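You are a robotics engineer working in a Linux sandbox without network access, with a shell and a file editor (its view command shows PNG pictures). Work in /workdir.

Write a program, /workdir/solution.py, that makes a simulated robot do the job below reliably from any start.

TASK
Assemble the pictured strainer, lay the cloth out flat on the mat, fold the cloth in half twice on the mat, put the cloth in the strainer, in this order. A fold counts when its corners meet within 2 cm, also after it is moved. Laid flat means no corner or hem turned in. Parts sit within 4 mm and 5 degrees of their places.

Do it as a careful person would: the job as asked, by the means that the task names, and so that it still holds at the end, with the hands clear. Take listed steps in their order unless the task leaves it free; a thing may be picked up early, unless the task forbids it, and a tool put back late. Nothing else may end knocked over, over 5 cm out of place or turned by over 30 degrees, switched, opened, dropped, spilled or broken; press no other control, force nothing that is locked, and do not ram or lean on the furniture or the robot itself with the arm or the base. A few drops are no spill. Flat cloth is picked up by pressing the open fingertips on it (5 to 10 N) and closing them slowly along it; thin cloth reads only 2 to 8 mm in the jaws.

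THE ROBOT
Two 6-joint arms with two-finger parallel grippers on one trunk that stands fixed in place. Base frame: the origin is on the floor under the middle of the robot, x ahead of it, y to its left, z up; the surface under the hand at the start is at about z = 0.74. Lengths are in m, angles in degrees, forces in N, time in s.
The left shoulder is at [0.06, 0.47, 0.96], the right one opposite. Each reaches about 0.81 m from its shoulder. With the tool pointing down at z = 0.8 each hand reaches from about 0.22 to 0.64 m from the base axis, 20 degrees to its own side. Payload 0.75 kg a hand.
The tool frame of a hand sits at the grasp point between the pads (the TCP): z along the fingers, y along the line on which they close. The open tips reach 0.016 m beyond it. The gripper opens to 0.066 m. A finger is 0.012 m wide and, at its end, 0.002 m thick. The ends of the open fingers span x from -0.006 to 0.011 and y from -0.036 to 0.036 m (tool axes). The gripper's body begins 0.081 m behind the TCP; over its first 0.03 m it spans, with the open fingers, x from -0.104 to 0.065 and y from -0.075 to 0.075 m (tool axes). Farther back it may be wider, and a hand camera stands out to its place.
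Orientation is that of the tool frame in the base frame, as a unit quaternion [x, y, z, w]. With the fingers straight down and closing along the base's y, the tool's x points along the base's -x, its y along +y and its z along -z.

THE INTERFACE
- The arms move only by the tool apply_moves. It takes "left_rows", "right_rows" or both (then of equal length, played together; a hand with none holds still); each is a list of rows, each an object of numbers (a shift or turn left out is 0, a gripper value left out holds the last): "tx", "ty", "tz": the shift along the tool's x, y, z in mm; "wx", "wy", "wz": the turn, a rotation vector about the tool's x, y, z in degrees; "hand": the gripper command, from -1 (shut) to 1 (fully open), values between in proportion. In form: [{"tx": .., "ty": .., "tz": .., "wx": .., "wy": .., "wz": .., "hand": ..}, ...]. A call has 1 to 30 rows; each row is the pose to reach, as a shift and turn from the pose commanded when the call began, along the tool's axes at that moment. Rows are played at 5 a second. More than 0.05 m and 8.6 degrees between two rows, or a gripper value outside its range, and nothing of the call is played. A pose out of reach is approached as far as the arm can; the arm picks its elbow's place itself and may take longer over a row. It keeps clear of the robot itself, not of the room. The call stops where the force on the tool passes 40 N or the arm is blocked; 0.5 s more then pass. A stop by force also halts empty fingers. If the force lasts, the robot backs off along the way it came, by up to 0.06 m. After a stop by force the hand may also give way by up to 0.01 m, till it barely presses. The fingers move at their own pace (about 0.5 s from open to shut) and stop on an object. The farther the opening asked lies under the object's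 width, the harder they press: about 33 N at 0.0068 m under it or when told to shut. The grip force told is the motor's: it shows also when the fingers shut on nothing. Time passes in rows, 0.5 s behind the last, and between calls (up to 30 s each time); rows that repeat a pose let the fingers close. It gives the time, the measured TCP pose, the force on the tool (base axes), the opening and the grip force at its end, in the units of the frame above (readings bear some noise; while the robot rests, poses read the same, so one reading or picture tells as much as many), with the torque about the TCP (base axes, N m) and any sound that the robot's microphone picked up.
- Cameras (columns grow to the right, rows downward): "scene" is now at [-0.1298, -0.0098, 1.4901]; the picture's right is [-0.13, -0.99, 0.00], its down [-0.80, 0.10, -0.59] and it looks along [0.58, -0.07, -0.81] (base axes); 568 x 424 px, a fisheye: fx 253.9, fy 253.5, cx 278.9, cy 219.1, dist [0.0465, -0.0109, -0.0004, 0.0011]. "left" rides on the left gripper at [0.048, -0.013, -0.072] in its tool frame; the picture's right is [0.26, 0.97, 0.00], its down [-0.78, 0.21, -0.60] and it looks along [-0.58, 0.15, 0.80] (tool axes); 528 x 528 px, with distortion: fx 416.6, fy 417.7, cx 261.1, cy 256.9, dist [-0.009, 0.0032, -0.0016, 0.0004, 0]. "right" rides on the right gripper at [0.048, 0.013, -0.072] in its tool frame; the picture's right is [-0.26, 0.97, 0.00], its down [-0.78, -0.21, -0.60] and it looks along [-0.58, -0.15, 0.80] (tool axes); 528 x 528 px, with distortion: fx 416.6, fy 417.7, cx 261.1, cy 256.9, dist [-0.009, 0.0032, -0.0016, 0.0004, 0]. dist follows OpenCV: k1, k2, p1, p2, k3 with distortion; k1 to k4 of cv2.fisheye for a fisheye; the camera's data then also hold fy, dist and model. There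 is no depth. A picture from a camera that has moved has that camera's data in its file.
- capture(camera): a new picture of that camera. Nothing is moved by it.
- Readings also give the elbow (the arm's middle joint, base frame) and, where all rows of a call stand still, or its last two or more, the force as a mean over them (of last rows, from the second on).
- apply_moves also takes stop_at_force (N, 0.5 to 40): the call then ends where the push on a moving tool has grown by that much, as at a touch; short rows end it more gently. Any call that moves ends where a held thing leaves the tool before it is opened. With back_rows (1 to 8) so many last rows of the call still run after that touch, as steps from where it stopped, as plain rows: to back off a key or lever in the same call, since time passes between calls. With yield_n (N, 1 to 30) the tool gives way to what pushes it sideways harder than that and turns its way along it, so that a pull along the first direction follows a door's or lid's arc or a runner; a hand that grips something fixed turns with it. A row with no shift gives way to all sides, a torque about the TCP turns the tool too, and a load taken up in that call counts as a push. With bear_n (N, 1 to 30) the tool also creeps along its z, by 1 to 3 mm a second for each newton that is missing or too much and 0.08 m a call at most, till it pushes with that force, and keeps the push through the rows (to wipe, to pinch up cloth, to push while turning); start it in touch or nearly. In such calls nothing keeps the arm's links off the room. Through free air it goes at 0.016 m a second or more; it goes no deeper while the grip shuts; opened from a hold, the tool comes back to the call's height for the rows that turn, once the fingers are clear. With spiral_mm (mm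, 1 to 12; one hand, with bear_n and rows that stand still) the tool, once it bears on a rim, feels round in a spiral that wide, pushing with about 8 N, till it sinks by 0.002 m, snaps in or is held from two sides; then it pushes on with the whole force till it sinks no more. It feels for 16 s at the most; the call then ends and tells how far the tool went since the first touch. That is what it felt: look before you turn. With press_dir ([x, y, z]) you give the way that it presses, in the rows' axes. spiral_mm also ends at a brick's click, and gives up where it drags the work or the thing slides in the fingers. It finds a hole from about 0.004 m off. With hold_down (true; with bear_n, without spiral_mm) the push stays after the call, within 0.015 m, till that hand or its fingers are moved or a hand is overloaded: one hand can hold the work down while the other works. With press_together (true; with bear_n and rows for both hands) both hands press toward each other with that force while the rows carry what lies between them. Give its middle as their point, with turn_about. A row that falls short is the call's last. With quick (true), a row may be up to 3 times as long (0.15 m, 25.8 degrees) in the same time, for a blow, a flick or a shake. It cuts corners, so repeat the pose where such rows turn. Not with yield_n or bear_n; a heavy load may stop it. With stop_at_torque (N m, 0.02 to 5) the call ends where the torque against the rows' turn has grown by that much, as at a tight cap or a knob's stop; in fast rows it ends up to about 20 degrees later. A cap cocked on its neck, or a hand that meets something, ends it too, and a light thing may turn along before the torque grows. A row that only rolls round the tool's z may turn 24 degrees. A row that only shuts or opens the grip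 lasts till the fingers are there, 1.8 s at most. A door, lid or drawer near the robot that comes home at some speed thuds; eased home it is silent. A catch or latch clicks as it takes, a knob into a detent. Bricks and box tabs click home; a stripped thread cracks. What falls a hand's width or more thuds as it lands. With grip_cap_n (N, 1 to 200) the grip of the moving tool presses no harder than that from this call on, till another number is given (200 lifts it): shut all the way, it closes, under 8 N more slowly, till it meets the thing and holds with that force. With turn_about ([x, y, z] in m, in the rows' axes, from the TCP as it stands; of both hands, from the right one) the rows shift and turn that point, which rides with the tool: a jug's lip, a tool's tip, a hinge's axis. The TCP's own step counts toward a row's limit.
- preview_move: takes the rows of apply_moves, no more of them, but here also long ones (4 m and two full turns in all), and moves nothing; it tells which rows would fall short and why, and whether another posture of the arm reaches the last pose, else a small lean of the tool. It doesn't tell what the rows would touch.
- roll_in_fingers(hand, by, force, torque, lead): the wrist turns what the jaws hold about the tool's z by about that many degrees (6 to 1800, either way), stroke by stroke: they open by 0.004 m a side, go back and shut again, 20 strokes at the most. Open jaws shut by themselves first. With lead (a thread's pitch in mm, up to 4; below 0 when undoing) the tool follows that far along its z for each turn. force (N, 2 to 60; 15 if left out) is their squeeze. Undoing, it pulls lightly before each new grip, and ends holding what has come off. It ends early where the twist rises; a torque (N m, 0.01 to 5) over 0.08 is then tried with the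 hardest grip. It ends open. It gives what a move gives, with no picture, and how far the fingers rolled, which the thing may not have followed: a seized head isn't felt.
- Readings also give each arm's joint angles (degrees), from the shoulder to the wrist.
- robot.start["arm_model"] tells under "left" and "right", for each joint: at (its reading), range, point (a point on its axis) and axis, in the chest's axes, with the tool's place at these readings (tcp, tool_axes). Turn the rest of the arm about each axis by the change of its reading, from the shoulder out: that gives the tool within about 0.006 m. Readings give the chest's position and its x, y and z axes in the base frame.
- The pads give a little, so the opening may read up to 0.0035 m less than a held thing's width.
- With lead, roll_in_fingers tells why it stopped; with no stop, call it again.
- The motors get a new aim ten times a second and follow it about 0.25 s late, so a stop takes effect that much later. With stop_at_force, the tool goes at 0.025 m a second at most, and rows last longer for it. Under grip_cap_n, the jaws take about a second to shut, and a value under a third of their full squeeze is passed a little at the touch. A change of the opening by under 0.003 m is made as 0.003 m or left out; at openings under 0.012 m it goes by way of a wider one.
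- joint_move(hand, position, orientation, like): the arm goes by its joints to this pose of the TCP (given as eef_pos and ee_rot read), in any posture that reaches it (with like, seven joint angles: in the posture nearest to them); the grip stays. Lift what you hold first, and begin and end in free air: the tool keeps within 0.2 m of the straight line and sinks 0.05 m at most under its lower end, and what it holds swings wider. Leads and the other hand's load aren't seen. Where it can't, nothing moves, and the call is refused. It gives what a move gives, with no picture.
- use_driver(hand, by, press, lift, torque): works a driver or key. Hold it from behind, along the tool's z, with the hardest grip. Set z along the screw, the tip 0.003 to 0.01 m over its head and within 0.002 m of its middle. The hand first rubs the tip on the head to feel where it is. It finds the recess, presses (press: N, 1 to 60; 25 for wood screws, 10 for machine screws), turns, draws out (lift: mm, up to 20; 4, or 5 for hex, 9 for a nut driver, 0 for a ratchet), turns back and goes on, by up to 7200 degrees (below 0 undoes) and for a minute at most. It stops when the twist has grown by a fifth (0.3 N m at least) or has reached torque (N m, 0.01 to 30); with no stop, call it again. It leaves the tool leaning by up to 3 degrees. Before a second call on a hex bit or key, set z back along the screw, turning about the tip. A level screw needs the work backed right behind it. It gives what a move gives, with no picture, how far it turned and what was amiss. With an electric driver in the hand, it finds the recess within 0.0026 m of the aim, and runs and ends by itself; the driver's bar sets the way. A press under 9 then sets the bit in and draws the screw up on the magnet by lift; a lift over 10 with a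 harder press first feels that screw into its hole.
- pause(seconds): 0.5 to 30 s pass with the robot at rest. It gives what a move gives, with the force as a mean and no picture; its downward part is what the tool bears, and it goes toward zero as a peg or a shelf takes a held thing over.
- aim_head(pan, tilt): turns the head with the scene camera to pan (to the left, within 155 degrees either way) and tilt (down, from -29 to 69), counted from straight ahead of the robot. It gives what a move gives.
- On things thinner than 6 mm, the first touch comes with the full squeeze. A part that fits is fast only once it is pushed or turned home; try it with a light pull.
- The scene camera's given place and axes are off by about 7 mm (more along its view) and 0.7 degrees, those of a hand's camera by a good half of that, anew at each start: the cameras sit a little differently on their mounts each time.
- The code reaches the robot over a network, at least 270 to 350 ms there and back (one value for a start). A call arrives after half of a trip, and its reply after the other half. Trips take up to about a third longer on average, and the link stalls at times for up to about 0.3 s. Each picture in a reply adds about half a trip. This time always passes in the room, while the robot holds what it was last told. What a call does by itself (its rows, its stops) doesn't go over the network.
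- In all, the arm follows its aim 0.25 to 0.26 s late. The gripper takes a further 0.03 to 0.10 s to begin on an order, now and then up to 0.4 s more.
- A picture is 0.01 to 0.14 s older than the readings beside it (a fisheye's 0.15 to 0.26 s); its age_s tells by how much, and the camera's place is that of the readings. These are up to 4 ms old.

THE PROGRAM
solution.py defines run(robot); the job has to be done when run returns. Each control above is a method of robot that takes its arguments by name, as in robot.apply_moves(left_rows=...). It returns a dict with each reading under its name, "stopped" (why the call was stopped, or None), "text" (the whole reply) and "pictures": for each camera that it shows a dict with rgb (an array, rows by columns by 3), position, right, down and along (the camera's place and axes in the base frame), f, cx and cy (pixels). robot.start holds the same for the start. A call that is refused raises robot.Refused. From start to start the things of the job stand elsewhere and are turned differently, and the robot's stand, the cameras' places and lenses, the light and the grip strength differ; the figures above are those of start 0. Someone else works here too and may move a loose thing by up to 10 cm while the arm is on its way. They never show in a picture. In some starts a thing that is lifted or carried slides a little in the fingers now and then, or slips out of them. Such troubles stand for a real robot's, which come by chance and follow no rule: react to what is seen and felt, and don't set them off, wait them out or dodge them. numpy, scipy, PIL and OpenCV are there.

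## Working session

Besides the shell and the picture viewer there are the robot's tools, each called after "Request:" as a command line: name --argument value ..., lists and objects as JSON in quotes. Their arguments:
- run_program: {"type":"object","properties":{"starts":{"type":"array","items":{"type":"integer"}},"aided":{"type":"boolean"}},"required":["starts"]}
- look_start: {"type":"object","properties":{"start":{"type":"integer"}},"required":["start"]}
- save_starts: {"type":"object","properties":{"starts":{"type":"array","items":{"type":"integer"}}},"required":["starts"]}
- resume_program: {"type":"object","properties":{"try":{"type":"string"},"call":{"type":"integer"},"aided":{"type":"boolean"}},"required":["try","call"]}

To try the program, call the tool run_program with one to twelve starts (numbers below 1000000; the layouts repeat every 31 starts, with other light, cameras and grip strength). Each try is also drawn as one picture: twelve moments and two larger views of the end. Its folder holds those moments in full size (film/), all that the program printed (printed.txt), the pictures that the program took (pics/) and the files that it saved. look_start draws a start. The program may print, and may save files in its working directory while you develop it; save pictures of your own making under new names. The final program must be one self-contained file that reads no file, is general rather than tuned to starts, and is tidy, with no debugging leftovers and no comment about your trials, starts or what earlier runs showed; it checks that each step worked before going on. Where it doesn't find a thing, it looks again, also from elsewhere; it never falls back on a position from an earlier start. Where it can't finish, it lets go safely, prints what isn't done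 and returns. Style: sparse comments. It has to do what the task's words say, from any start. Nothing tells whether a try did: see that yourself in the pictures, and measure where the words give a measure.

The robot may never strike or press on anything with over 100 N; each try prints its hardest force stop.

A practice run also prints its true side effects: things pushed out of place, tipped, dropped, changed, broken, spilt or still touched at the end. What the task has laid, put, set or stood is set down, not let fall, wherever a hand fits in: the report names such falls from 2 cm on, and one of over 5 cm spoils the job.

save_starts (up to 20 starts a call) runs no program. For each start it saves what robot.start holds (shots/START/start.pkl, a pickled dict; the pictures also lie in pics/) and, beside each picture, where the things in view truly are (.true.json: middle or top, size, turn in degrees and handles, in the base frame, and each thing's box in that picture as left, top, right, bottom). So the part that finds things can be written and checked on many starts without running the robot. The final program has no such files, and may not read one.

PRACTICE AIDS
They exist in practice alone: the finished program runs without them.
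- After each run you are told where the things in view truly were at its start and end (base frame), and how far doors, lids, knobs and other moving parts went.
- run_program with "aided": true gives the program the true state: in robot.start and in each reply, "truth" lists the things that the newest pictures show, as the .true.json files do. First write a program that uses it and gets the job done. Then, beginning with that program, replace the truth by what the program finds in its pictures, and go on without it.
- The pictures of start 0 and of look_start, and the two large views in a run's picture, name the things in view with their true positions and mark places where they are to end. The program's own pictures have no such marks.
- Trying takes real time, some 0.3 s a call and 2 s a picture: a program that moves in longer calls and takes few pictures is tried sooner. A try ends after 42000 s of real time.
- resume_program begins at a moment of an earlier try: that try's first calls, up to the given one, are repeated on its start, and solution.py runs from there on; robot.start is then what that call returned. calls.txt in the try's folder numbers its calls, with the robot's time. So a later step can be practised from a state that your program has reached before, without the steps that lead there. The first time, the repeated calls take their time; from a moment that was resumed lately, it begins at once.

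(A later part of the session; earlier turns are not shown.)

```bash
cd /workdir && cat src/75_spread.py
```

```text
# ---------------------------------------------------------------- laying the cloth flat

AWAY = toward(0)
# Where the fingertips meet, along the hem and inward from a corner, and their opening.
HEM_GRIPS = [(0.014, 0.011, 0.032), (0.014, 0.016, 0.04)]
ONE_LAYER = 0.0033


def corner_pinch(corner, along, grip, straight=False):
    """A pinch across that hem of the corner which runs most nearly along the given way; also the hem's direction."""
    inset, depth, opening = grip
    side = np.sign(np.cross(along, corner.inward)[2]) or 1
    hem = along if straight else spin(-45 * side) @ corner.inward
    inward = spin(90 * side) @ hem
    return Pinch(corner.place + hem * inset + inward * depth, heading(inward), opening, slack=45, creep=0.006), hem


def tip_pinch(corner, top_layer):
    """A pinch across the corner's tip; a narrow one takes only the top layer."""
    depth, opening = (0.02, 0.026) if top_layer else (0.015, 0.042)
    return Pinch(corner.place + corner.inward * depth, heading(corner.inward) + 90, opening, slack=45)


def second_pinches(sight, held, doubled):
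    """Costs and pinches on a corner next to the held one or, unless the cloth lies doubled, on a hem by the farthest."""
    farthest = norm(sight.outline - held).max()
    for corner in sight.corners:
        distance = norm(corner.place - held)
        if doubled:
            if 0.17 < distance < 0.29:
                yield corner.doubt, tip_pinch(corner, True)
        elif distance > max(farthest - 0.015, SIDE):
            for hem in sight.legs(corner):
                length = min(norm(hem - corner.place), 0.11)
                spot = corner.place + unit(hem - corner.place) * max(length - 0.02, 0.02)
                inward = sight.inward(spot, 0.015)
                yield (corner.doubt + abs(corner.angle - 90) / 30 + 3 - 30 * length,
                       Pinch(spot + inward * 0.011, heading(inward), 0.032, slack=30, creep=0.006))
        elif distance > 0.19:
            yield 2 * corner.doubt - 1, corner_pinch(corner, unit(held - corner.place), HEM_GRIPS[0])[0]


def is_square(sight, area, side, stray):
    """Whether the footprint is a square of at least that area and side, from which the outline strays no farther."""
    if sight.area < area:
        return False
    _, sides, strays = sight.rectangle()
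    dbg('square?', sight.area, np.round(sides * 1000), strays)  # DBG
    return sides.min() > side and strays < stray


class Spreading(Handling):
    def __init__(self, rig, mat, sieve):
        super().__init__(rig, mat, sieve)
        # The flat cloth's place: on the mat, and as far as it allows in both arms' reach.
        self.place = self.middle + [-0.012, np.clip(-0.4 * self.middle[1], -0.02, 0.01), 0]
        self.aloft = at([0.45, self.place[1] + 0.015], 1.01)
        # Pinched corners stay curled up. Once the cloth has been turned over, the near ones curl down, as the folds need them.
        self.turnings = 0

    def over_edge(self, end, length, low):
        """A landing that draws the hanging cloth up over the table's near edge, which unrolls its hem."""
        marks = (0.02, length + 0.04), (-0.08, length + 0.025), (-0.08, low), (0.01, low)
        return [at([self.middle[0] - MAT_HALF + x, end[1]], TABLE + z) for x, z in marks] + [end]

    def lay(self, routes, way, style, keep=()):
        """Follow the routes, which go that way and down to the mat, and let go there."""
        if not self.carry(routes, step=0.018, lean=np.cross(-way, UP) * style.lean):
            return False
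        self.release(style, way, keep)
        return True

    def line(self, middle, width):
        return {arm: middle + [0, arm.side * width / 2, 0] for arm in self.rig.arms}

    def through(self, points):
        return self.carry({arm: [p] for arm, p in points.items()})

    def stretch(self, width):
        """Part the hands over the mat till the cloth just holds them back; returns how far apart they are then, or None if it is lost."""
        rig, lags = self.rig, []
        for wanted in np.arange(min(width, 0.39) - 0.012, 0.4, 0.012):
            if not self.through(self.line(self.aloft, wanted)):
                return None
            width = tips(rig.left.tool())[1] - tips(rig.right.tool())[1]
            lags.append(wanted - width)
            if len(lags) > 2 and lags[-1] > min(np.min(lags[1:]), 0.003) + 0.0045:
                break
        dbg('stretched', width, dbg_widths(self)); dbg_cloth('taut', self)  # DBG
        return width - 0.002

    def laying_path(self, width, gathered):
        length = min(SIDE - gathered, SIDE ** 2 / (width + 0.025))
        end = self.place + [length - SIDE / 2, max(0, self.middle[1] - 0.145 + width / 2 - self.place[1]), 0.008]
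        return self.over_edge(end, length, length - 0.035)

    def lay_out(self, width, gathered, style, keep=()):
        """Lay the cloth that hangs between the hands down."""
        if width is None:
            return False
        first, *path = [self.line(p, width) for p in self.laying_path(width, gathered)]
        if not self.through(first):
            return False
        self.rig.rest(0.8)
        dbg_cloth('curtain', self); dbg(dbg_widths(self))  # DBG
        return self.lay({arm: [points[arm] for points in path] for arm in self.rig.arms}, AWAY, style, keep)

    # ------------------------------------------------------------ from a heap

    def take_corner(self, corners, top_layer):
        """Pinch the first corner in reach, with the left hand if it gets there. Returns the arm that holds it."""
        for arm, corner in itertools.product(self.rig.arms, corners):
            pinches = {arm: tip_pinch(corner, top_layer)}
            cost, poses = self.choose(pinches)
            if cost < 8:
                dbg('CORNER', arm.name, corner.place, corner.doubt, 'off', dbg_off(self, corner.place), cost, top_layer)  # DBG
                return arm if self.pinch(pinches, poses, tries=2, most=ONE_LAYER if top_layer else FULL_OPEN) else None
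        raise Failed('no corner of the cloth is in reach')

    def hang(self, arm, point, roll):
        """Lift the held cloth clear of the table and bring it to point, with the wrist at that angle."""
        T = arm.tool(arm.goal)
        here, inward = tips(T), unit(at(point - tips(T), 0))
        swing = arm.bearing(point) + roll - arm.bearing(here) - wrap(heading(-upright(T)[1][:, 0]) - arm.bearing(here))
        self.rig.park(self.rig.other(arm))
        route = [here + inward * 0.03 + UP * 0.11, at(here + inward * 0.11, 1.09), point]
        return self.carry({arm: route}, {arm: np.array([0, 0.6, 1]) * swing})

    def trail(self):
        """The left hand hangs the cloth over the mat and draws it down along it. Returns the sight of it."""
        rig, start = self.rig, np.array([0.42, min(self.middle[1], -0.01), 1.13])
        if self.hang(rig.left, start, -30):
            rig.rest(1)
            if self.carry({rig.left: [start + [0, 0.02, -0.04], at(start + [0, 0.36, 0], MAT_TOP + 0.02)]}, step=0.02):
                return self.look(start + [-0.02, 0.1, 0], 0.17)

    def take_second(self, sight, doubled):
        """The right hand pinches the likeliest of the second pinches that it reaches."""
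        rig = self.rig
        dbg_cloth('kite', self); dbg('area', sight.area)  # DBG
        for cost, pinch in sorted(second_pinches(sight, self.held_at()[rig.left], doubled), key=lambda option: option[0]):
            dbg('tip', cost, pinch.spot[:2], 'off', dbg_off(self, pinch.spot), norm(pinch.spot - self.held_at()[rig.left]))  # DBG
            poses = self.choose({rig.right: pinch})[1]
            if poses:
                return self.pinch({rig.right: pinch}, poses, tries=2 + doubled, most=ONE_LAYER if doubled else FULL_OPEN)
        return False

    def take_up(self):
        """Lift the cloth with both hands and stretch it in front of the robot; returns how far apart they are, or None."""
        points = self.held_at()
        apart = points[self.rig.left] - points[self.rig.right]
        width = min(norm(apart) - 0.01, 0.39)
        routes = {arm: [points[arm] + UP * 0.05, p] for arm, p in self.line(self.aloft, width - 0.012).items()}
        return self.stretch(width) if self.carry(routes, dict.fromkeys(routes, [0, wrap(90 - heading(apart))])) else None

    def open_out(self, corners, top_layer):
        """Hang the cloth from a corner, take it with the other hand as well, and lay it out.

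        While it comes down doubled, the left hand holds on and the right one changes to a corner next to the held one.
        """
        rig, arm = self.rig, self.take_corner(corners, top_layer)
        if arm is rig.right:
            return (self.hang(arm, np.array([0.36, self.middle[1] - 0.06, 1.1]), 0)
                    and self.carry({arm: [at([0.34, 0.13], MAT_TOP + 0.02)]}, step=0.02))
        sight = arm and self.trail()
        for doubled in (False, True, True):
            if not (sight and sight.found and self.take_second(sight, doubled) and self.lay_out(self.take_up(), 0.02, LOW, [rig.left])):
                return False
            sight = self.look(self.place - AWAY * 0.02, 0.17)
            if sight.area > 0.7:
                break
        self.release(LOW)
        return True

    # ------------------------------------------------------------ by two corners

    def pair_job(self, sight, a, b, grip):
        """The cost of lifting the cloth by the corners a (left hand) and b and laying it on the mat, and a function that does so."""
        rig, along, straight = self.rig, unit(b.place - a.place), sight.off_hem(a, b) < 0.04
        (left, left_hem), (right, right_hem) = corner_pinch(a, along, grip, straight), corner_pinch(b, -along, grip, straight)
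        pinches, middle, apart = {rig.left: left, rig.right: right}, (left.spot + right.spot) / 2, left.spot - right.spot
        swing, gathered = wrap(90 - heading(apart)), grip[1] + grip[2] / 2
        width = np.clip(norm(b.place - a.place), 0.262, 0.272) - 2 * grip[0] + 0.003
        inward = unit(sight.points.mean(0) - middle)
        near = (spin(swing) @ inward)[0] > 0
        path = self.laying_path(width, gathered)
        lifts = [middle + inward * 0.01 + UP * 0.04, at(middle + inward * 0.04, 0.87), at(middle * 0.6 + path[0] * 0.4, 0.96),
                 at(middle * 0.3 + path[0] * 0.7, 1.02)]
        shares = np.array([0, 0, 0.5] + [1] * (len(path) + 1))
        slack = max(min(norm(apart), width) - 0.017, 0.15)
        widths = [norm(apart) - 0.004] + [slack] * 3 + [width] * len(path)
        routes = {arm: [p + spin(swing * s) @ unit(apart) * arm.side * w / 2 for p, s, w in zip(lifts + path, shares, widths)] for arm in rig.arms}
        turns = {arm: (swing + wrap(heading(-apart) - heading(hem))) * shares for arm, hem in zip(rig.arms, (left_hem, -right_hem))}
        cost, poses = self.choose(pinches, routes, turns)

        def job():
            self.turnings = self.turnings + 1 if near and sight.area > 0.6 else 0
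            return (self.pinch(pinches, poses) and self.carry(part(routes, 0, 1)) and self.carry(part(routes, 1, 4), part(turns, 1, 4))
                    and self.lay_out(width if straight else self.stretch(slack + 0.01), gathered, PLAIN if near else LOW))

        dbg('hem', cost, [dbg_off(self, c.place) for c in (a, b)], [dbg_ids(self, c.place)[0] for c in (a, b)], straight, 'near' if near else 'far')  # DBG
        return cost + abs(swing) / 60 + 3 * (not near), job

    def lay_by_corners(self, sight, pairs, grip):
        best = np.inf, None
        for doubt, a, b in pairs:
            for left, right in ((a, b), (b, a)):
                if doubt + 1 < best[0] and left.place[1] > right.place[1] - 0.08:
                    cost, job = self.pair_job(sight, left, right, grip)
                    best = min(best, (doubt + cost / 3, job), key=lambda option: option[0])
        if best[1] is None:
            raise Failed('no two corners of the cloth are in reach')
        return best[1]()

    # ------------------------------------------------------------ truing

    def square_up(self, sight, diagonal):
        """Press the corners of a diagonal down, and stretch it if it is the shorter one."""
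        quad = sight.quad()
        lengths = norm(quad[:2] - quad[2:])
        near, far = sight.rectangle()[0][[diagonal, diagonal + 2]]
        short = (lengths[1 - diagonal] - lengths[diagonal]) / 2
        pull, outward = short + 0.007 if short > 0.003 else 0, unit(near - far)
        dbg('diagonal', diagonal, short, pull)  # DBG
        strokes = [Pinch(near + outward * (pull - 0.016), heading(outward), 0, pull, slack=90, press=4),
                   Pinch(far + outward * 0.016, heading(-outward), 0, slack=90, press=5)]
        return self.smooth(dict(zip(self.rig.arms, strokes[::-1] if diagonal else strokes)), 0.008)

    def draw_on_mat(self, sight):
        """Draw the flat cloth to its place by the two corners that lead."""
        quad = sight.quad()
        middle = quad.mean(0)
        leading = sorted(sorted(quad, key=lambda p: (middle - p) @ (self.place - middle))[:2], key=lambda p: -p[1])
        spots = {arm: p + unit(middle - p) * 0.05 for arm, p in zip(self.rig.arms, leading)}
        swing = -wrap(heading(quad[3] + quad[2] - quad[1] - quad[0]), 90)
        return self.draw(spots, np.linspace(middle, self.place, 4), np.linspace(0, swing, 4))

    def on_mat(self, sight):
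        dbg('on mat', square_distance(self.mat, sight.quad()).max() - MAT_HALF)  # DBG
        return square_distance(self.mat, sight.quad()).max() < MAT_HALF + 0.006

    def true_up(self, sight):
        """Bring a cloth that lies nearly flat onto the mat, press its corners down and make it square. Returns the new sight."""
        pressed = False
        for _ in range(5):
            quad = sight.quad()
            lengths = norm(quad[:2] - quad[2:])
            if not self.on_mat(sight) and self.attempt(self.draw_on_mat, sight):
                pass
            elif pressed and np.ptp(lengths) < 0.006:
                break
            else:
                for diagonal in np.argsort(-lengths)[int(pressed):]:
                    self.attempt(self.square_up, sight, diagonal)
                pressed = True
            sight = self.find(sight.middle)
            dbg_cloth('SQUARED', self)  # DBG
            if not is_square(sight, 0.97, 0.245, 0.022):
                break
        return sight

    def spread(self, sight, loose=None):
        """Lay the cloth flat on the mat, and return the sight of it. A folded cloth is first taken by the corner nearest to loose."""
        pair_tries = fruitless = truings = 0
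        self.turnings = 0
        for rounds in range(24):
            dbg_cloth('STATE', self); dbg('area', sight.area)  # DBG
            if (self.turnings or rounds > 15) and is_square(sight, 0.99, 0.25, 0.019):
                sight, ease, truings = self.true_up(sight), min(truings, 3) / 3, truings + 1
                if is_square(sight, 1.02 - 0.025 * ease, 0.262 - 0.006 * ease, 0.012 + 0.002 * ease) and self.on_mat(sight):
                    return sight
            pairs = [pair for pair in sight.pairs() if pair[0] < (9 if sight.area > 0.7 else 7)][:3]
            if loose is None and pairs and sight.area > 0.33 and abs(sight.middle[1]) < 0.25 and pair_tries < np.interp(sight.area, [0.69, 0.7, 0.95, 1], [2, 8, 8, 16]):
                done = self.attempt(self.lay_by_corners, sight, pairs, HEM_GRIPS[pair_tries // 2 % 2])
                pair_tries += 1 if done else 2
            else:
                skip = fruitless % max(1, min(3, len(sight.corners)))
                corners = sight.corners[skip:] + sight.corners[:skip] if loose is None else sorted(sight.corners, key=lambda c: norm(c.place - loose))
                done = self.attempt(self.open_out, corners, loose is not None)
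                pair_tries, fruitless, loose, self.turnings = 0, fruitless + 1, None, 0
            sight = self.find(self.place if done else sight.middle)
            fruitless *= sight.area < 0.62
        raise Failed('the cloth could not be laid flat')
```

```bash
cd /workdir && cat src/60_cloth_vision.py; cat an79.py; python3 an79.py 062 2>&1 | tail -60
```

```text
# ---------------------------------------------------------------- seeing the cloth

SIDE = 0.27
TABLE_EDGE = 0.236
STRIPE = 0.035
Corner = collections.namedtuple('Corner', 'place inward angle doubt index')


def stripes(view):
    return ramp(view.red, 0.2, 0.5) * ramp(view.blue, -0.36, -0.26) * ~view.dark


def paleness(view):
    glare = ramp(blur(np.float32(view.raw[..., 0]), 1), 238, 248)
    return ramp(view.blue, -0.34, -0.25) * np.maximum(ramp(view.red, -0.07, -0.01) * ramp(view.blue, 0.03, -0.02), glare) * ~view.dark


def linen(view):
    """How much each pixel looks like the cloth. Paper is told from it by being a little bluer."""
    pale = paleness(view)
    plain = (pale > 0.9) & (view.red < 0.1)
    striped = plain & (blur(stripes(view), 3) > 0.02)
    if striped.sum() < 30:
        return pale
    bluer = view.blue - np.median(view.blue[striped]) - 0.03 * ramp(np.float32(view.raw[..., 1]), 232, 250)
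    paper = plain & (blur((bluer - 0.036) * plain, 2.5) > 0)
    paper = cv2.morphologyEx(np.uint8(paper), cv2.MORPH_OPEN, disc(2))
    count, labels, stats, _ = cv2.connectedComponentsWithStats(paper)
    sheets = np.isin(labels, np.flatnonzero(stats[:, cv2.CC_STAT_AREA] > 500)) & (paper > 0)
    return pale * (1 - cv2.dilate(np.uint8(sheets), disc(3)))


def bright(view):
    """Which pixels are about as bright as the cloth: that tells it from the grey floor and the sieve's mesh."""
    light, near = view.light + view.red, blur(stripes(view) * linen(view), 3) > 0.1
    return light > np.percentile(light[near], 60) - 0.5 if near.any() else ~view.dark


def cloth_places(view):
    """Where the scene camera shows bright, faintly striped patches on the table, the likeliest first."""
    plan = Plan([0.51, 0, TABLE + 0.015], 0.28, 0.67, 0.003)
    pale, red, light, seen = plan.map(view, linen(view), view.red, view.light)
    patch = cv2.morphologyEx(np.uint8((pale > 0.5) & (light > np.median(light[seen]) + 0.1)), cv2.MORPH_OPEN, disc(3))
    count, labels, _, middles = cv2.connectedComponentsWithStats(patch)
    lines = ramp(red - cv2.morphologyEx(red, cv2.MORPH_OPEN, disc(3)), 0.03, 0.1) * cv2.erode(patch, disc(2))
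    weights = np.bincount(labels.ravel(), lines.ravel(), count)
    return [plan.place(middles[i, ::-1]) for i in np.argsort(-weights)[:2] if weights[i] > 3]


def line_through(points):
    """A point on the line that fits the points, and its direction."""
    line = cv2.fitLine(np.float32(points[:, :2] * 1000), cv2.DIST_HUBER, 2, 0.01, 0.001).ravel().astype(float)
    return at(line[2:] / 1000, points[0, 2]), at(line[:2], 0)


def crossing(a, b):
    return a[0] + a[1] * np.linalg.lstsq(np.c_[a[1], -b[1]], b[0] - a[0], rcond=None)[0][0]


class Sight:
    """The cloth's footprint as the views show it."""

    def __init__(self, views, centre, mat, half=0.3, step=0.001):
        self.views = views  # DBG
        for view in views:
            hands = cv2.morphologyEx(np.uint8(view.dark), cv2.MORPH_OPEN, disc(6))
            view.hidden = view.hidden | (cv2.dilate(hands, disc(8)) > 0)
        self.plan = plan = Plan(centre + UP * 0.001, half, half, step)
        in_sieve = centre[2] > MAT_TOP + 0.01
        on_table = (plan.points[..., 0] > TABLE_EDGE + 0.008) & ~in_sieve
        likeness = np.where(in_sieve | (square_distance(mat, plan.points) < MAT_HALF - 0.003), hull(plan, views, paleness), hull(plan, views, linen))
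        likeness = likeness * np.maximum(hull(plan, views, bright), on_table)
        mask = cv2.morphologyEx(np.uint8(blur(likeness, 1) > 0.5), cv2.MORPH_OPEN, disc((0.004 if in_sieve else 0.002) / step))
        mask = cv2.morphologyEx(mask, cv2.MORPH_CLOSE, disc(0.003 / step))
        self.maps = [plan.map(view, stripes(view), view.light) for view in views]
        self.red, seen = np.max([(red * seen, seen) for red, _, seen in self.maps], 0)
        count, labels = cv2.connectedComponents(mask)
        weights = np.bincount(labels.ravel(), self.red.ravel() * mask.ravel(), count)
        mask = np.uint8((labels == np.argmax(weights)) & (mask > 0))
        contours = cv2.findContours(mask, cv2.RETR_EXTERNAL, cv2.CHAIN_APPROX_NONE)[0]
        self.mask = cv2.drawContours(mask, contours, -1, 1, -1) > 0
        self.outline = plan.place(contours[0][:, 0, ::-1]) if contours else np.zeros((0, 3))
        self.points = plan.points[self.mask]
        self.area = self.mask.sum() * (step / SIDE) ** 2
        self.found = self.area > 0.06 and weights.max() * step ** 2 > 5e-5
        self.middle = (self.points.min(0) + self.points.max(0)) / 2 if self.found else centre
        self.seen = cv2.erode(np.uint8(seen), disc(3), borderValue=0)
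        self.seen_by_all = cv2.erode(np.uint8(np.min([seen for _, _, seen in self.maps] or [seen], 0)), disc(3))
        self.whole = self.found and plan.read(self.seen, self.outline).mean() > 0.995
        dbg_sight(self)  # DBG

    def inward(self, p, radius=0.03):
        near = self.points[norm(self.points[:, :2] - p[:2]) < radius]
        return unit(at(near.mean(0) - p, 0))

    def gap(self, p):
        return norm(self.outline[:, :2] - p[:2]).min()

    def walk(self, start, steps):
        return self.outline[(start + np.asarray(steps)) % len(self.outline)]

    def shading(self, p):
        """How unevenly the cloth round p is lit: little where it lies flat."""
        near = (norm(self.plan.points[..., :2] - p[:2]) < 0.022) & (cv2.erode(np.uint8(self.mask), disc(1)) > 0)
        samples = [light[near & seen & (red < 0.05)] for red, light, seen in self.maps]
        return np.mean([sample.std() for sample in samples if len(sample) > 40] or [0.1])

    def unlike_corner(self, place, inward):
        """How poorly the stripes near place match those of the cloth's corners, which have one beside either hem."""
        along = np.arange(0.006, 0.034, 0.002)[:, None]
        misfits = []
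        for u, v in itertools.permutations([spin(45) @ inward, spin(-45) @ inward]):
            stripe = max(self.plan.read(self.red, place + u * along + v * (gap + slope * (along - 0.006))).mean()
                         - abs(gap - STRIPE) / 0.04 - 0.7 * abs(slope)
                         for gap in STRIPE + np.linspace(-0.01, 0.01, 11) for slope in np.linspace(-0.3, 0.3, 7))
            margin = self.plan.read(self.red, place + u * along + v * np.arange(0.003, 0.022, 0.002)[:, None, None]).mean()
            misfits.append(1.8 * (1 - max(stripe, 0)) + 15 * min(margin, 0.1))
        return min(misfits)

    def corners(self):
        """The convex corners of the outline, those most like a corner of flat cloth first."""
        out, reach = self.outline, 22
        back, ahead = unit(np.roll(out, reach, 0) - out), unit(np.roll(out, -reach, 0) - out)
        sharpness = np.where(self.plan.read(self.mask, out + unit(back + ahead) * 0.006) > 0.5, (back * ahead).sum(1), -1)
        found = []
        for i in np.flatnonzero((sharpness >= maximum_filter1d(sharpness, 2 * reach, mode='wrap')) & (sharpness > -0.7)):
            legs = [self.walk(i, way * np.arange(6, 34)) for way in (1, -1)]
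            lines = [line_through(leg) for leg in legs]
            ways = [way * np.sign(way @ (leg[-1] - leg[0])) for (_, way), leg in zip(lines, legs)]
            angle, place = np.degrees(np.arccos(np.clip(ways[0] @ ways[1], -1, 1))), crossing(*lines)
            blunt, inward = min(self.gap(place), 0.015), unit(ways[0] + ways[1])
            place = place if blunt < 0.005 else out[i]
            doubt = (max(angle - 90, 0) / 29 + blunt / 0.03 + min(self.shading(out[i]), 0.1) / 0.042 + self.unlike_corner(place, inward)
                     + 3 * (self.plan.read(self.seen, place[None])[0] < 0.5))
            found.append(Corner(place, inward, angle, doubt, i))
        return sorted(found, key=lambda corner: corner.doubt)

    def legs(self, corner):
        """The points up to which the outline runs straight from the corner, both ways."""
        for way in (1, -1):
            walk = self.walk(corner.index, way * np.arange(130))
            bows = [np.abs(np.cross(walk[:n] - corner.place, unit(walk[n] - corner.place))[:, 2]).max() for n in range(20, 130)]
            yield walk[19 + np.argmax(np.r_[bows, 1] > 0.005)]

    def off_hem(self, a, b):
        """How far the outline between two corners is from being a straight edge as long as the cloth's side."""
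        count = wrap(b.index - a.index, len(self.outline))
        edge = self.walk(a.index, np.arange(abs(count) + 1, dtype=int) * int(np.sign(count)))
        bow = np.abs(np.cross(edge - a.place, unit(b.place - a.place))[:, 2]).max()
        return abs(norm(b.place - a.place) - SIDE) + bow

    def pairs(self):
        """Pairs of corners that may be neighbouring corners of the cloth, with their doubts, the likeliest first."""
        found = [(a.doubt + b.doubt + min(self.off_hem(a, b) / 0.02, 2), a, b) for a, b in itertools.combinations(self.corners, 2)
                 if 0.14 < norm(a.place - b.place) < SIDE + 0.025]
        return sorted(found, key=lambda pair: pair[0])

    def fitted(self, box):
        """The crossings of four straight lines along the outline, near the sides of the box."""
        for band in (0.03, 0.012, 0.008):
            lines = []
            for a, b in zip(box, np.roll(box, -1, 0)):
                along, across = ((self.outline - a) @ np.c_[unit(b - a), np.cross(unit(b - a), UP)]).T
                near = self.outline[(np.abs(across) < band) & (np.abs(along - norm(b - a) / 2) < 0.42 * norm(b - a))]
                lines.append(line_through(np.r_[near, [a, b]]))
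            box = np.array([crossing(lines[i - 1], lines[i]) for i in range(4)])
        return box

    def quad(self):
        """The corners of the four-sided figure that fits the outline: near left, near right, far right and far left."""
        box = self.fitted(np.array([at(p, self.plan.z) for p in cv2.boxPoints(cv2.minAreaRect(np.float32(self.outline[:, :2])))]))
        slant = wrap(heading(box[0] + box[1] - box[2] - box[3]) + 12, 90) - 12
        return np.array(sorted(box, key=lambda p: (heading(p - box.mean(0)) - slant - 90) % 360))

    def rectangle(self, trust=1.0):
        """The quad's corners as the outline has them, its sides, and how far the outline strays from it (times trust where a view is blocked)."""
        quad = self.quad()
        ends = list(zip(quad, np.roll(quad, -1, 0)))
        marks = np.concatenate([np.linspace(a, b, 60) for a, b in ends])
        distances = norm(marks[:, None, :2] - self.outline[None, :, :2])
        weights = np.maximum(self.plan.read(self.seen_by_all, np.r_[self.outline, marks]), trust)
        stray = (np.r_[distances.min(0), distances.min(1)] * weights).max()
        places = [corner.place for corner in self.corners]
        corners = np.array([min(places + [p], key=lambda q: norm(q - p) or 0.012) for p in quad])
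        return corners, np.array([norm(b - a) for a, b in ends]), stray
"""every pass: pair offsets before fold 2, layers after the pat, layers at the end"""
import sys,glob,numpy as np,re
from an62 import layers,rot,num
np.set_printoptions(suppress=True,precision=0,linewidth=250,formatter={'float':lambda x:'%3.0f'%x})
def Z(l):
    m=re.search(r'held (.*) free (.*) h-f (.*) h (.*) z (.*) most (\d+)',l)
    hd,fr,hf,h,z=[np.array(num(m[k])) for k in range(1,6)]
    c=np.array([-fr/2,fr/2,hf+hd/2,hf-hd/2]); return c,z,int(m[6])
for run in sys.argv[1:]:
  for d in sorted(glob.glob(f'runs/{run}_start*'),key=lambda s:int(s.split('start')[1])):
    try: L=open(d+'/dbg.txt').read().split('\n')
    except: continue
    F=[i for i,l in enumerate(L) if '] FLAT' in l]+[len(L)]
    for a,b in zip(F,F[1:]):
        P=L[a:b]; e=[i for i,l in enumerate(P) if 'AGAIN' in l]; P=P[:e[0]] if e else P
        t=[i for i,l in enumerate(P) if 'Z both' in l]
        if not t: print(d[5:].replace('_start',':'),'no fold 2'); continue
        H=num([l for l in P[:t[-1]] if '] pulled [' in l][-1])[-1]
        R=rot(H); c=Z(P[t[-1]])[0]@R.T; s0=Z([l for l in P[:t[-1]] if 'Z seen' in l][-1])[0]@R.T
        S=[l for l in P[t[-1]:] if 'Z seen' in l]
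        if len(S)<2: continue
        c2,z2,m2=Z(S[1]); c2=c2@R.T; c2-=np.median(c2,0)
        out=['f',(s0[1]-s0[0])[:2],'h',(s0[2]-s0[3])[:2],'| al',c2[:,0],'out',c2[:,1],'z',z2,m2]
        h=[i for i,l in enumerate(P) if 'Z hung' in l]
        E=[l for l in P[h[-1]:] if 'Z seen' in l] if h else []
        if E:
            c3,z3,m3=Z(E[-1]); c3=c3@rot(180).T; c3-=np.median(c3,0); out+=['| al',c3[:,0],'out',c3[:,1],'z%2d'%(z3.max()-58),m3]
        print(d[5:].replace('_start',':').ljust(7),*out)
062:161 f [  4   0] h [  2   7] | al [  2   6  -5  -2] out [ -2  -4  10   2] z [  1   9   6   8] 17 | al [  4   6  -5  -4] out [  0  -2   8  -0] z 9 14
062:162 f [ -2  -4] h [ -6  -2] | al [ -4  -4   5   4] out [ -2  -0   9   0] z [  1   2   3  11] 14
062:162 f [ 12  16] h [  6  -8] | al [-14   2  -2   3] out [-14  -2   8   2] z [  1   1   1  14] 26 | al [-14   4   0   0] out [-10   0   5  -0] z16 22
062:165 f [  4  -5] h [ -1  -2] | al [ -2  -1   1   1] out [ -3  -6   7   3] z [  3   4   1  15] 14
062:165 f [ -4  -5] h [ -4  -8] | al [  3  -1   1  -3] out [ -4  -0   0   1] z [  1   2   4   5] 8 | al [  1  -1   1  -6] out [ -3  -2   2   3] z10 12
062:167 f [  0   4] h [  2   5] | al [  1   2  -4  -1] out [ -3  -2   6   2] z [  1   3   5   7] 11 | al [-24   4   1  -1] out [  1  -4   1  -1] z 6 28
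062:168 f [ -0  -1] h [ -1  -6] | al [  4   2  -5  -2] out [ -6  -4  11   4] z [  2   3   1   8] 19
062:168 f [-15 -13] h [ -4  -5] | al [  9  -7   1  -1] out [  5  -4 -16   4] z [  1   8   5   7] 22 | al [ 11  -5   5  -5] out [  1  -1 -14   8] z 9 24
062:170 f [ -6  -6] h [ -6  -3] | al [  3  -1  -1   1] out [ -4  -3   3   4] z [  1   4   5   8] 11
062:170 f [-10  -2] h [ -1  -0] | al [  4   1  -1  -2] out [ -4  -2   3   2] z [  1   2  12  15] 16 | al [ -1   1   1  -9] out [ -0  -4   0   1] z12 16
062:187 f [ -4   7] h [  2  -6] | al [  2   0  -4  -0] out [-16 -15  15  15] z [  1   2   1   3] 31
062:187 no fold 2
```

```bash
cd /workdir && diff src_v061/78_fold.py src_v062/78_fold.py; python3 an79.py 058 059 060 061 2>&1 | tail -40
```

```text
15c15
< # The hands' routes, and for each a point where an edge of the lower half should be, with the way out across it.
---
> # The hands' routes, and the edges of the lower half that each hand's camera expects: a point, the way out across it, and a weight.
23,24c23,24
< def landing(end, way, length, drag, bow=0):
<     """A way for the fingertips that lays hanging cloth down so that it trails behind them; late on it bows out to the right."""
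---
> def landing(end, way, length, drag):
>     """A way for the fingertips that lays hanging cloth down so that it trails behind them."""
27d26
<     path += np.cross(way, UP) * bow * np.sin(np.pi * s ** 2)
271c270,271
<         route = self.corner_route(held, skew, clamp + travel - out * 0.004, along)
---
>         end = clamp + travel
>         route = self.corner_route(held, skew, end, along)
273c273
<         points = arc(at(spot, MAT_TOP + 0.013), at(spot + travel, MAT_TOP + 0.014))
---
>         points = arc(at(spot, MAT_TOP + 0.013), at(spot + travel + out * 0.004, MAT_TOP + 0.014))
275c275
<         points[-1] += out * 0.006
---
>         points[-1] += out * 0.007
279c279,280
<         edges = {left: (clamp + travel + along * (hem + 0.003) - out * 0.015, along), right: (clamp + travel + along * 0.01 - out * width, -out)}
---
>         edges = {left: [(end + along * (hem + 0.004) - out * 0.015, along, 1), (end + (along + out) * 0.015, out, 0.5)],
>                  right: [(end + along * 0.01 - out * (width + 0.006), -out, 0.5)]}
287,288c288,290
<         shift = sum(way * edge_offset(rig.look(arm), point, way, 0.015) for arm, (point, way) in edges.items())
<         dbg('aim', [mm([shift @ way]) for _, way in edges.values()]); dbg_layers('hover', self)  # DBG
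---
>         views = {arm: rig.look(arm) for arm in edges}
>         shift = sum(way * weight * edge_offset(views[arm], point, way, 0.015) for arm in edges for point, way, weight in edges[arm])
>         dbg('aim', mm([edge_offset(views[arm], point, way, 0.015) for arm in edges for point, way, weight in edges[arm]])); dbg_layers('hover', self)  # DBG
312,313c314,315
<     def pat(self, sight, arm, corner, slide=0):
<         """Press the stack of free corners down, and slide it inward, which unrolls the lowest."""
---
>     def pat(self, sight, arm, corner, depth=0.02, slide=0):
>         """Press the folded cloth down that far in from its free corners, and slide it away from them, which unrolls the lowest."""
316c318
<         return self.smooth({arm: Pinch(quad[corner] - outward * (0.02 + slide), heading(outward), 0, -slide, slack=90, press=5)}, 0.013)
---
>         return self.smooth({arm: Pinch(quad[corner] - outward * (depth + slide), heading(outward), 0, -slide, slack=90, press=5)}, 0.013)
351,352c353,355
<         held = spin(wrap(heading(self.sieve[:, 0]), 90)) @ [INSET - SIDE / 4, BITE - SIDE / 4, 0]
<         path = landing(self.sieve[:3, 3] + held * 1.05 + UP * (MESH_HEIGHT + 0.018), unit(held), 0.157, 0.02, 0.03)
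---
>         slant = wrap(heading(self.sieve[:, 0]), 90)
>         way = toward(slant - 135)
>         path = landing(self.sieve[:3, 3] + way * 0.052 + UP * (MESH_HEIGHT + 0.018), way, 0.157, 0.02)
354c357
<         points += [path[-1] + (0, y, z) for y, z in ((0.002, 0.004), (-0.022, 0.016), (-0.028, 0.04), (-0.028, 0.11))]
---
>         points += [path[-1] + way * out + UP * z for out, z in ((-0.002, 0.004), (0.032, 0.017), (0.038, 0.04), (0.038, 0.11))]
356c359,360
<         down = self.rolling_route(right, taken, points, 90 - 90 * s, 55 - 15 * s, -15 * s)
---
>         # In this attitude the cloth bends across its diagonal, which does not shift the layers on each other.
>         down = self.rolling_route(right, taken, points, 90 - 50 * s, 55 - 10 * s, slant * s)
420,421c424,426
<             self.attempt(self.pat, sight, self.rig.right, 1, 0.012)
<             sight = self.see(self.sieve[:3, 3], 0.12)
---
>             for depth, slide in ((0.07, 0.018), (0.02, 0)):
>                 self.attempt(self.pat, sight, self.rig.right, 1, depth, slide)
>                 sight = self.see(self.sieve[:3, 3], 0.12)
058:62  f [-12  -7] h [  1   1] | al [ -3  -6   3   6] out [ -7  -3  10   3] z [  1   3   4   5] 18 | al [ -7  -7   7  10] out [  0  -2   9  -0] z 3 17
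058:63  f [  1   2] h [-11  -9] | al [ 32  34 -54 -32] out [-130 -126 126 138] z [  2   8  14  -3] 275
058:64  f [-12  -6] h [  0   1] | al [  3  -2  -2   2] out [ -7  -4   6   4] z [  1   2   6   6] 15 | al [ -1  -2   1   4] out [ -6  -2   4   2] z 9 12
058:65  f [ -5  -9] h [ -1   4] | al [ -3  -7   3   4] out [  2   2  -2 -12] z [  1   7   5   9] 17 | al [ -8  -4   5   4] out [ 12   5  -6 -16] z 9 31
058:66  f [  9 -28] h [ -7  12] | al [ -4   4 -15  12] out [ -7 -27  21   7] z [  1   1   2  15] 52
058:67  f [  1  -7] h [  4   2] | al [ -5  -3   3   8] out [  0  -2   3  -0] z [  1   2   5   6] 14 | al [ -9  -4   4   8] out [  3   0  -0  -7] z10 22
058:69 no fold 2
058:71  f [ -6  -0] h [ -1   4] | al [ -1  -5   1  12] out [ -5  -2  11   2] z [  1   2   1  10] 19 | al [ -6 -10   6  11] out [  0  -0   4  -7] z10 23
058:73  f [ -1   1] h [  6  -2] | al [  0  -0  -2  10] out [ -0   0  -2  11] z [  1   3   4   1] 17
058:75  f [  0   0] h [  3  -9] | al [ -4  -4   4  12] out [ -7  -6   8   6] z [  1   4   1   7] 21
059:93  f [  2  -2] h [  6   7] | al [  5   9  -5 -10] out [ -3  -5   4   3] z [  1   1  11  14] 24 | al [  2  10  -2  -4] out [  0  -0   3  -3] z25 21
059:94  f [-11  -5] h [ -8  -9] | al [  6  -5   5 -10] out [ -1   1 -12   8] z [  1   8   3   7] 25 | al [ -0  -1   7   0] out [  5  -0 -18   0] z15 24
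059:95  f [  2  -4] h [ 10  -7] | al [  2   4 -12  -2] out [ -4  -4   5   4] z [  1   8   1   9] 19
059:99  f [  2  -4] h [  4 -11] | al [  2   5  -6  -2] out [  0  -0   3  -1] z [  1   3   5   6] 10 | al [ -6   6  -1   1] out [  5   1  -1  -4] z24 20
059:100 f [  3  -4] h [  1  -2] | al [  4   6 -10  -4] out [  0  -0   7  -3] z [  7   9   9  12] 17 | al [  4   7  -6  -4] out [ -0   0   4  -5] z 9 12
059:101 f [  1  -4] h [  1  -3] | al [  1   1  -3  -1] out [  1  -1   1  -2] z [  1   3   4   9] 8 | al [  1   2  -1  -1] out [  0  -0   1  -3] z10 10
059:103 f [ -1  -1] h [  2  -9] | al [  7   6  -8  -6] out [  3   1  -1  -5] z [  3   5   8  12] 18 | al [  5   7  -5  -5] out [  6   3  -3  -9] z12 20
059:105 f [  2   2] h [  7  -6] | al [  7   9 -15  -7] out [ -4  -3   7   3] z [  5   7   1  10] 27 | al [ -2  14  -6   2] out [  1  -3   5  -1] z20 22
059:107 f [ -2  -7] h [  1  -4] | al [  2   0  -4  -0] out [  0  -0   1  -0] z [  1   7   7   9] 9 | al [ -1   1  -1   1] out [  5   1  -1  -6] z 9 12
059:108 f [ -1  -0] h [  3  -4] | al [ 10  10 -10 -13] out [ -8  -8  10   8] z [  1   6   3  12] 30
060:124 f [  3  -1] h [  3  -1] | al [  4   7 -13  -4] out [ -4  -6  10   4] z [  1   2   1   7] 25 | al [-18  15  -2   2] out [ -5  -5   8   5] z 7 33
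060:125 no fold 2
060:125 no fold 2
060:126 f [ -0  -6] h [  6   8] | al [  0  -0  -4   7] out [ -5  -4   7   4] z [  1   3   8   9] 14 | al [-13 -10  10  17] out [  1   1  -6  -1] z 3 30
060:127 f [  2   0] h [  6 -16] | al [ -1   1 -14   3] out [ -1   1  -9   3] z [  3   5   4  10] 21 | al [ -1   1 -11   2] out [  3   1 -11  -1] z13 18
060:128 f [  3   4] h [ 10  -5] | al [  0   2  -5  -0] out [ -5  -4  11   4] z [  2   3   1   5] 16 | al [-22 -14  14  14] out [ -1  -1   7   1] z 3 36
060:129 f [ -3 -10] h [ -0  -3] | al [  3  -0  -0   0] out [ -3  -4   4   3] z [  5   7   8  11] 8 | al [  0  -0   1  -2] out [  1  -1   2  -1] z14 9
060:130 f [ -9  -0] h [-15   3] | al [ 11   5  -5 -19] out [ -3  -1  15   1] z [  1   9   1   9] 31 | al [  4   8  -4 -11] out [  4  -4   7 -13] z 9 24
060:132 f [ -5  -2] h [ -1  -0] | al [  6   2  -6  -2] out [ -3  -4   9   3] z [  1   3   5   5] 16 | al [ -0   0  -6   2] out [  3  -2   2  -4] z 4 10
060:133 f [  0   0] h [ 10   3] | al [  6   7 -14  -6] out [ -8  -8  17   8] z [  1   3   7   8] 33
060:136 f [-20  -7] h [-12 -32] | al [  5 -15  34  -5] out [ -2   2 -23   7] z [  1   5   1  19] 55
061:155 f [-14  -7] h [ -2  -1] | al [  5 -11  -3   3] out [ -1  -8   4   1] z [  3   6   6   6] 17 | al [-16  -6   6   6] out [  3 -11   0   0] z 7 23
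061:156 f [ -6 -17] h [ -4  -0] | al [  2  -5   1  -1] out [  8   3  -3 -12] z [  1  15   7   8] 21 | al [ -1  -4   4   1] out [ 11   4  -4 -12] z15 24
061:157 f [  4 -10] h [  9   4] | al [ -1   1  -3   5] out [  0  -0   4 -10] z [  1   4   9   5] 16 | al [ -2   1  -1   3] out [  0  -0   1 -11] z 9 14
061:158 no fold 2
061:159 f [  1  -5] h [  3   4] | al [  0   1 -10  -0] out [  0  -0   6  -2] z [  5   7   9  11] 13 | al [ -0   1  -3   0] out [ -0   0   3  -4] z 8 7
061:160 f [ -3 -10] h [ -6  -1] | al [  5   0  -0  -2] out [  2  -1   1  -3] z [  1   6   8  10] 12 | al [ -1   1   1  -4] out [  6   1  -1  -4] z10 14
061:164 f [ -4  -0] h [ -4   1] | al [ -2  -6   4   2] out [  4   3  -3  -5] z [  2   4   9  13] 14 | al [-15  -9  10   9] out [ 13   6  -6 -10] z12 34
061:166 f [ -0  -1] h [  4  -8] | al [  0  -0 -12   2] out [ -0   0   5  -3] z [  1   7   7  13] 16 | al [ -3   1  -1   2] out [  4   2  -2  -6] z12 15
```

```bash
cd /workdir && for s in 161 162 165 167 168 170 187; do echo == $s; grep -n "folded?\|\] aim\|Z hover\|Z over\|Z released\|Z patted\|AGAIN\|FINISHED\|\] hem 0" runs/062_start$s/dbg.txt | cut -c1-190 | head -14; done
```

```text
== 161
225:[486 945s p77] folded? 1 0.5217 [274. 139. 279. 134.] 0.0086
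252:[507 989s p79] folded? 1 0.5241 [131. 279. 139. 282.] 0.0037
271:[525 1023s p81] hem 0.032 width 0.1119
276:[535 1042s p83] aim [1.  3.  1.5]
277:[535 1042s p83] Z hover held [-3, 16, -2] free [4, -2, 8] h-f [-21, 3, 37] h [292, 124] z [2, 10, 42, 44] most 45 [2.5, 3.2]
278:[537 1045s p83] Z over held [-2, 15, 0] free [3, -2, 8] h-f [-14, -1, 26] h [300, 123] z [2, 10, 32, 32] most 33 [2.5, 3.2]
281:[542 1069s p83] Z released held [-1, 10, -1] free [3, -2, 9] h-f [-6, 10, 4] h [308, 130] z [1, 10, 9, 10] most 17 [16.3, 30.0]
284:[546 1076s p85] folded? 1 0.2769 [140. 136. 150. 143.] 0.0106
290:[559 1101s p87] folded? 2 0.278 [140. 136. 151. 142.] 0.0115
295:[561 1106s p88] folded? 2 0.278 [140. 136. 151. 142.] 0.0115
317:[582 1139s p92] folded? 2 0.2684 [137. 138. 132. 151.] 0.0127
342:[616 1215s p93] Z released held [1, -9, -1] free [-4, 2, 9] h-f [10, -4, 4] h [59, -378] z [59, 68, 67, 68] most 15 [65.9, 16.0]
345:[620 1221s p95] folded? 2 0.2597 [127. 144. 144. 138.] 0.011
348:[625 1234s p95] Z patted held [1, -10, 0] free [-3, 2, 8] h-f [10, -4, 6] h [61, -377] z [59, 67, 69, 69] most 15 [65.9, 0.0]
== 162
188:[375 723s p67] folded? 1 0.5339 [276. 140. 274. 137.] 0.0075
213:[395 764s p69] folded? 1 0.5253 [133. 281. 138. 278.] 0.0061
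232:[412 798s p71] hem 0.0235 width 0.1142
237:[421 816s p73] aim [-10.5   1.5  -1.5]
238:[421 816s p73] Z hover held [-7, 9, 1] free [-5, -3, 18] h-f [-6, 9, 32] h [300, 143] z [1, 19, 42, 41] most 44 [2.7, 1.1]
239:[423 819s p73] Z over held [-6, 10, 1] free [-5, -4, 18] h-f [1, 0, 22] h [300, 141] z [1, 19, 33, 32] most 32 [2.7, 1.5]
242:[428 832s p73] Z released held [5, 13, -17] free [0, 1, 8] h-f [6, 2, 15] h [308, 145] z [1, 9, 11, 28] most 27 [16.0, 30.4]
245:[433 842s p75] folded? 1 0.2689 [137. 145. 146. 139.] 0.0189
251:[445 865s p77] folded? 2 0.2684 [138. 147. 147. 136.] 0.0205
252:[445 865s p77] AGAIN 0
405:[759 1577s p110] folded? 1 0.5388 [277. 141. 276. 137.] 0.0059
430:[778 1617s p112] folded? 1 0.5246 [136. 280. 137. 277.] 0.0048
449:[798 1653s p114] hem 0.0315 width 0.1176
454:[807 1672s p116] aim [-7.  -1.5  0.5]
== 165
177:[400 750s p77] folded? 1 0.5394 [276. 139. 281. 142.] 0.0051
202:[420 792s p79] folded? 1 0.533 [138. 280. 136. 282.] 0.0044
221:[440 830s p81] hem 0.0245 width 0.1178
228:[457 860s p83] aim [-6.5 -7.5 -1.5]
229:[457 860s p83] Z hover held [-10, 11, -3] free [1, -3, 1] h-f [-15, 3, 32] h [296, 137] z [9, 10, 40, 43] most 37 [2.7, 3.9]
230:[459 863s p83] Z over held [-10, 10, -2] free [1, -3, 0] h-f [-10, -1, 21] h [300, 134] z [8, 8, 28, 30] most 26 [2.7, 3.9]
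233:[464 872s p83] Z released held [-6, 11, -13] free [2, -3, 1] h-f [-2, 7, 10] h [309, 143] z [5, 6, 9, 22] most 18 [16.2, 30.3]
236:[469 882s p85] folded? 1 0.281 [138. 147. 152. 139.] 0.0225
242:[482 908s p87] folded? 2 0.2827 [139. 145. 152. 140.] 0.0155
243:[482 908s p87] AGAIN 0
395:[784 1632s p128] folded? 1 0.5212 [274. 137. 276. 137.] 0.0057
420:[804 1674s p130] folded? 1 0.5262 [134. 286. 136. 277.] 0.0052
439:[824 1713s p132] hem 0.03 width 0.1148
444:[835 1734s p134] aim [-7.5 -6.5  0. ]
== 167
161:[325 598s p64] folded? 1 0.5232 [277. 134. 280. 132.] 0.008
184:[344 633s p66] folded? 1 0.5222 [135. 281. 134. 277.] 0.0071
203:[362 662s p68] hem 0.031 width 0.1145
208:[373 683s p70] aim [-1.5 -5.5  6. ]
209:[373 683s p70] Z hover held [-6, 9, -5] free [1, 1, 2] h-f [-18, 13, 34] h [295, 76] z [7, 9, 39, 44] most 41 [2.3, 7.4]
210:[375 686s p70] Z over held [-6, 9, -4] free [1, 1, 2] h-f [-15, 11, 23] h [298, 73] z [7, 9, 29, 33] most 32 [2.3, 7.5]
213:[380 696s p70] Z released held [-1, 6, -2] free [1, 1, 2] h-f [0, 8, 5] h [314, 71] z [1, 3, 6, 8] most 13 [15.8, 30.3]
216:[386 707s p72] folded? 1 0.2794 [139. 140. 148. 143.] 0.0051
222:[399 730s p74] folded? 2 0.2791 [139. 140. 148. 142.] 0.0054
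227:[401 734s p75] folded? 2 0.2791 [139. 140. 148. 142.] 0.0054
249:[419 767s p77] folded? 2 0.2751 [141. 138. 138. 146.] 0.0057
274:[451 839s p78] Z released held [-2, -1, -1] free [-13, 1, 11] h-f [-1, -2, 17] h [47, -375] z [59, 70, 81, 82] most 24 [65.9, 16.5]
277:[455 845s p80] folded? 2 0.2653 [142. 143. 141. 130.] 0.007
280:[460 857s p80] Z patted held [-2, -2, -3] free [-28, 5, 0] h-f [-10, -2, 5] h [45, -378] z [59, 59, 62, 65] most 28 [65.9, 0.0]
== 168
198:[371 682s p65] folded? 1 0.5308 [276. 137. 280. 139.] 0.0047
221:[389 720s p67] folded? 1 0.521 [133. 279. 136. 279.] 0.0053
240:[406 748s p69] hem 0.0245 width 0.1111
245:[415 766s p71] aim [-2.   4.5 -1. ]
246:[415 766s p71] Z hover held [-5, 9, -1] free [-2, 1, 8] h-f [-16, 7, 33] h [305, 80] z [5, 13, 42, 43] most 43 [3.0, 3.5]
247:[417 770s p71] Z over held [-6, 9, -1] free [-1, 3, 3] h-f [-13, 12, 23] h [310, 87] z [5, 8, 29, 30] most 34 [2.7, 3.5]
250:[422 778s p71] Z released held [-3, 8, -9] free [0, 3, 1] h-f [-1, 13, 3] h [322, 90] z [3, 4, 2, 11] most 19 [16.0, 30.2]
253:[428 790s p73] folded? 1 0.2791 [142. 131. 155. 144.] 0.0066
259:[440 813s p75] folded? 2 0.2788 [141. 131. 154. 144.] 0.0075
260:[440 813s p75] AGAIN 0
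405:[728 1474s p102] folded? 1 0.5251 [272. 136. 286. 134.] 0.0052
428:[747 1512s p104] folded? 1 0.5204 [130. 278. 135. 282.] 0.004
447:[767 1544s p106] hem 0.0305 width 0.1058
452:[777 1563s p108] aim [2.  5.  1.5]
== 170
193:[403 741s p72] folded? 1 0.5415 [274. 143. 281. 138.] 0.0035
218:[421 779s p74] folded? 1 0.528 [135. 279. 137. 280.] 0.004
237:[440 808s p76] hem 0.03 width 0.1221
242:[450 827s p78] aim [  2.  -15.    2.5]
243:[450 827s p78] Z hover held [1, 4, -9] free [-9, -3, 11] h-f [-14, 20, 27] h [300, 110] z [5, 16, 33, 42] most 44 [2.3, 2.3]
244:[452 830s p78] Z over held [-1, 3, -8] free [-9, -3, 12] h-f [-7, 11, 15] h [307, 100] z [4, 16, 21, 29] most 28 [2.3, 2.3]
247:[457 840s p78] Z released held [-2, 0, -4] free [-3, 2, 5] h-f [1, 7, 6] h [319, 99] z [1, 6, 8, 12] most 13 [16.4, 29.6]
250:[463 850s p80] folded? 1 0.2803 [142. 143. 149. 138.] 0.0134
256:[475 872s p82] folded? 2 0.2826 [143. 143. 150. 138.] 0.014
257:[475 872s p82] AGAIN 0
324:[598 1128s p96] folded? 1 0.5409 [278. 141. 276. 141.] 0.0047
349:[617 1166s p98] folded? 1 0.5252 [132. 280. 140. 280.] 0.0049
368:[638 1197s p100] hem 0.032 width 0.1176
373:[648 1216s p102] aim [-4.  -2.5  1.5]
== 187
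158:[319 595s p60] folded? 1 0.5225 [276. 133. 275. 138.] 0.0049
181:[338 634s p62] folded? 1 0.5095 [137. 280. 126. 279.] 0.0072
200:[357 665s p64] hem 0.023 width 0.1125
209:[378 700s p66] aim [-14. -15. -15.]
210:[378 700s p66] Z hover held [-6, 14, 4] free [0, 4, 1] h-f [0, 21, 40] h [303, 63] z [1, 2, 44, 40] most 52 [3.2, 4.3]
211:[380 704s p66] Z over held [-7, 13, 3] free [0, 1, 1] h-f [-1, 20, 30] h [294, 72] z [1, 2, 33, 30] most 42 [3.2, 4.3]
214:[385 722s p66] Z released held [-9, 9, -10] free [0, 2, 1] h-f [10, 26, 8] h [303, 79] z [1, 2, 5, 15] most 32 [15.5, 30.4]
217:[391 733s p68] folded? 1 0.2573 [141. 103. 172. 144.] 0.0178
223:[403 757s p70] folded? 2 0.2598 [141. 104. 177. 146.] 0.0243
224:[403 757s p70] AGAIN 0
323:[577 1152s p86] folded? 1 0.5278 [277. 130. 281. 142.] 0.0068
346:[596 1191s p88] folded? 1 0.5085 [140. 278. 122. 281.] 0.0096
347:[596 1191s p88] AGAIN 0.001
```

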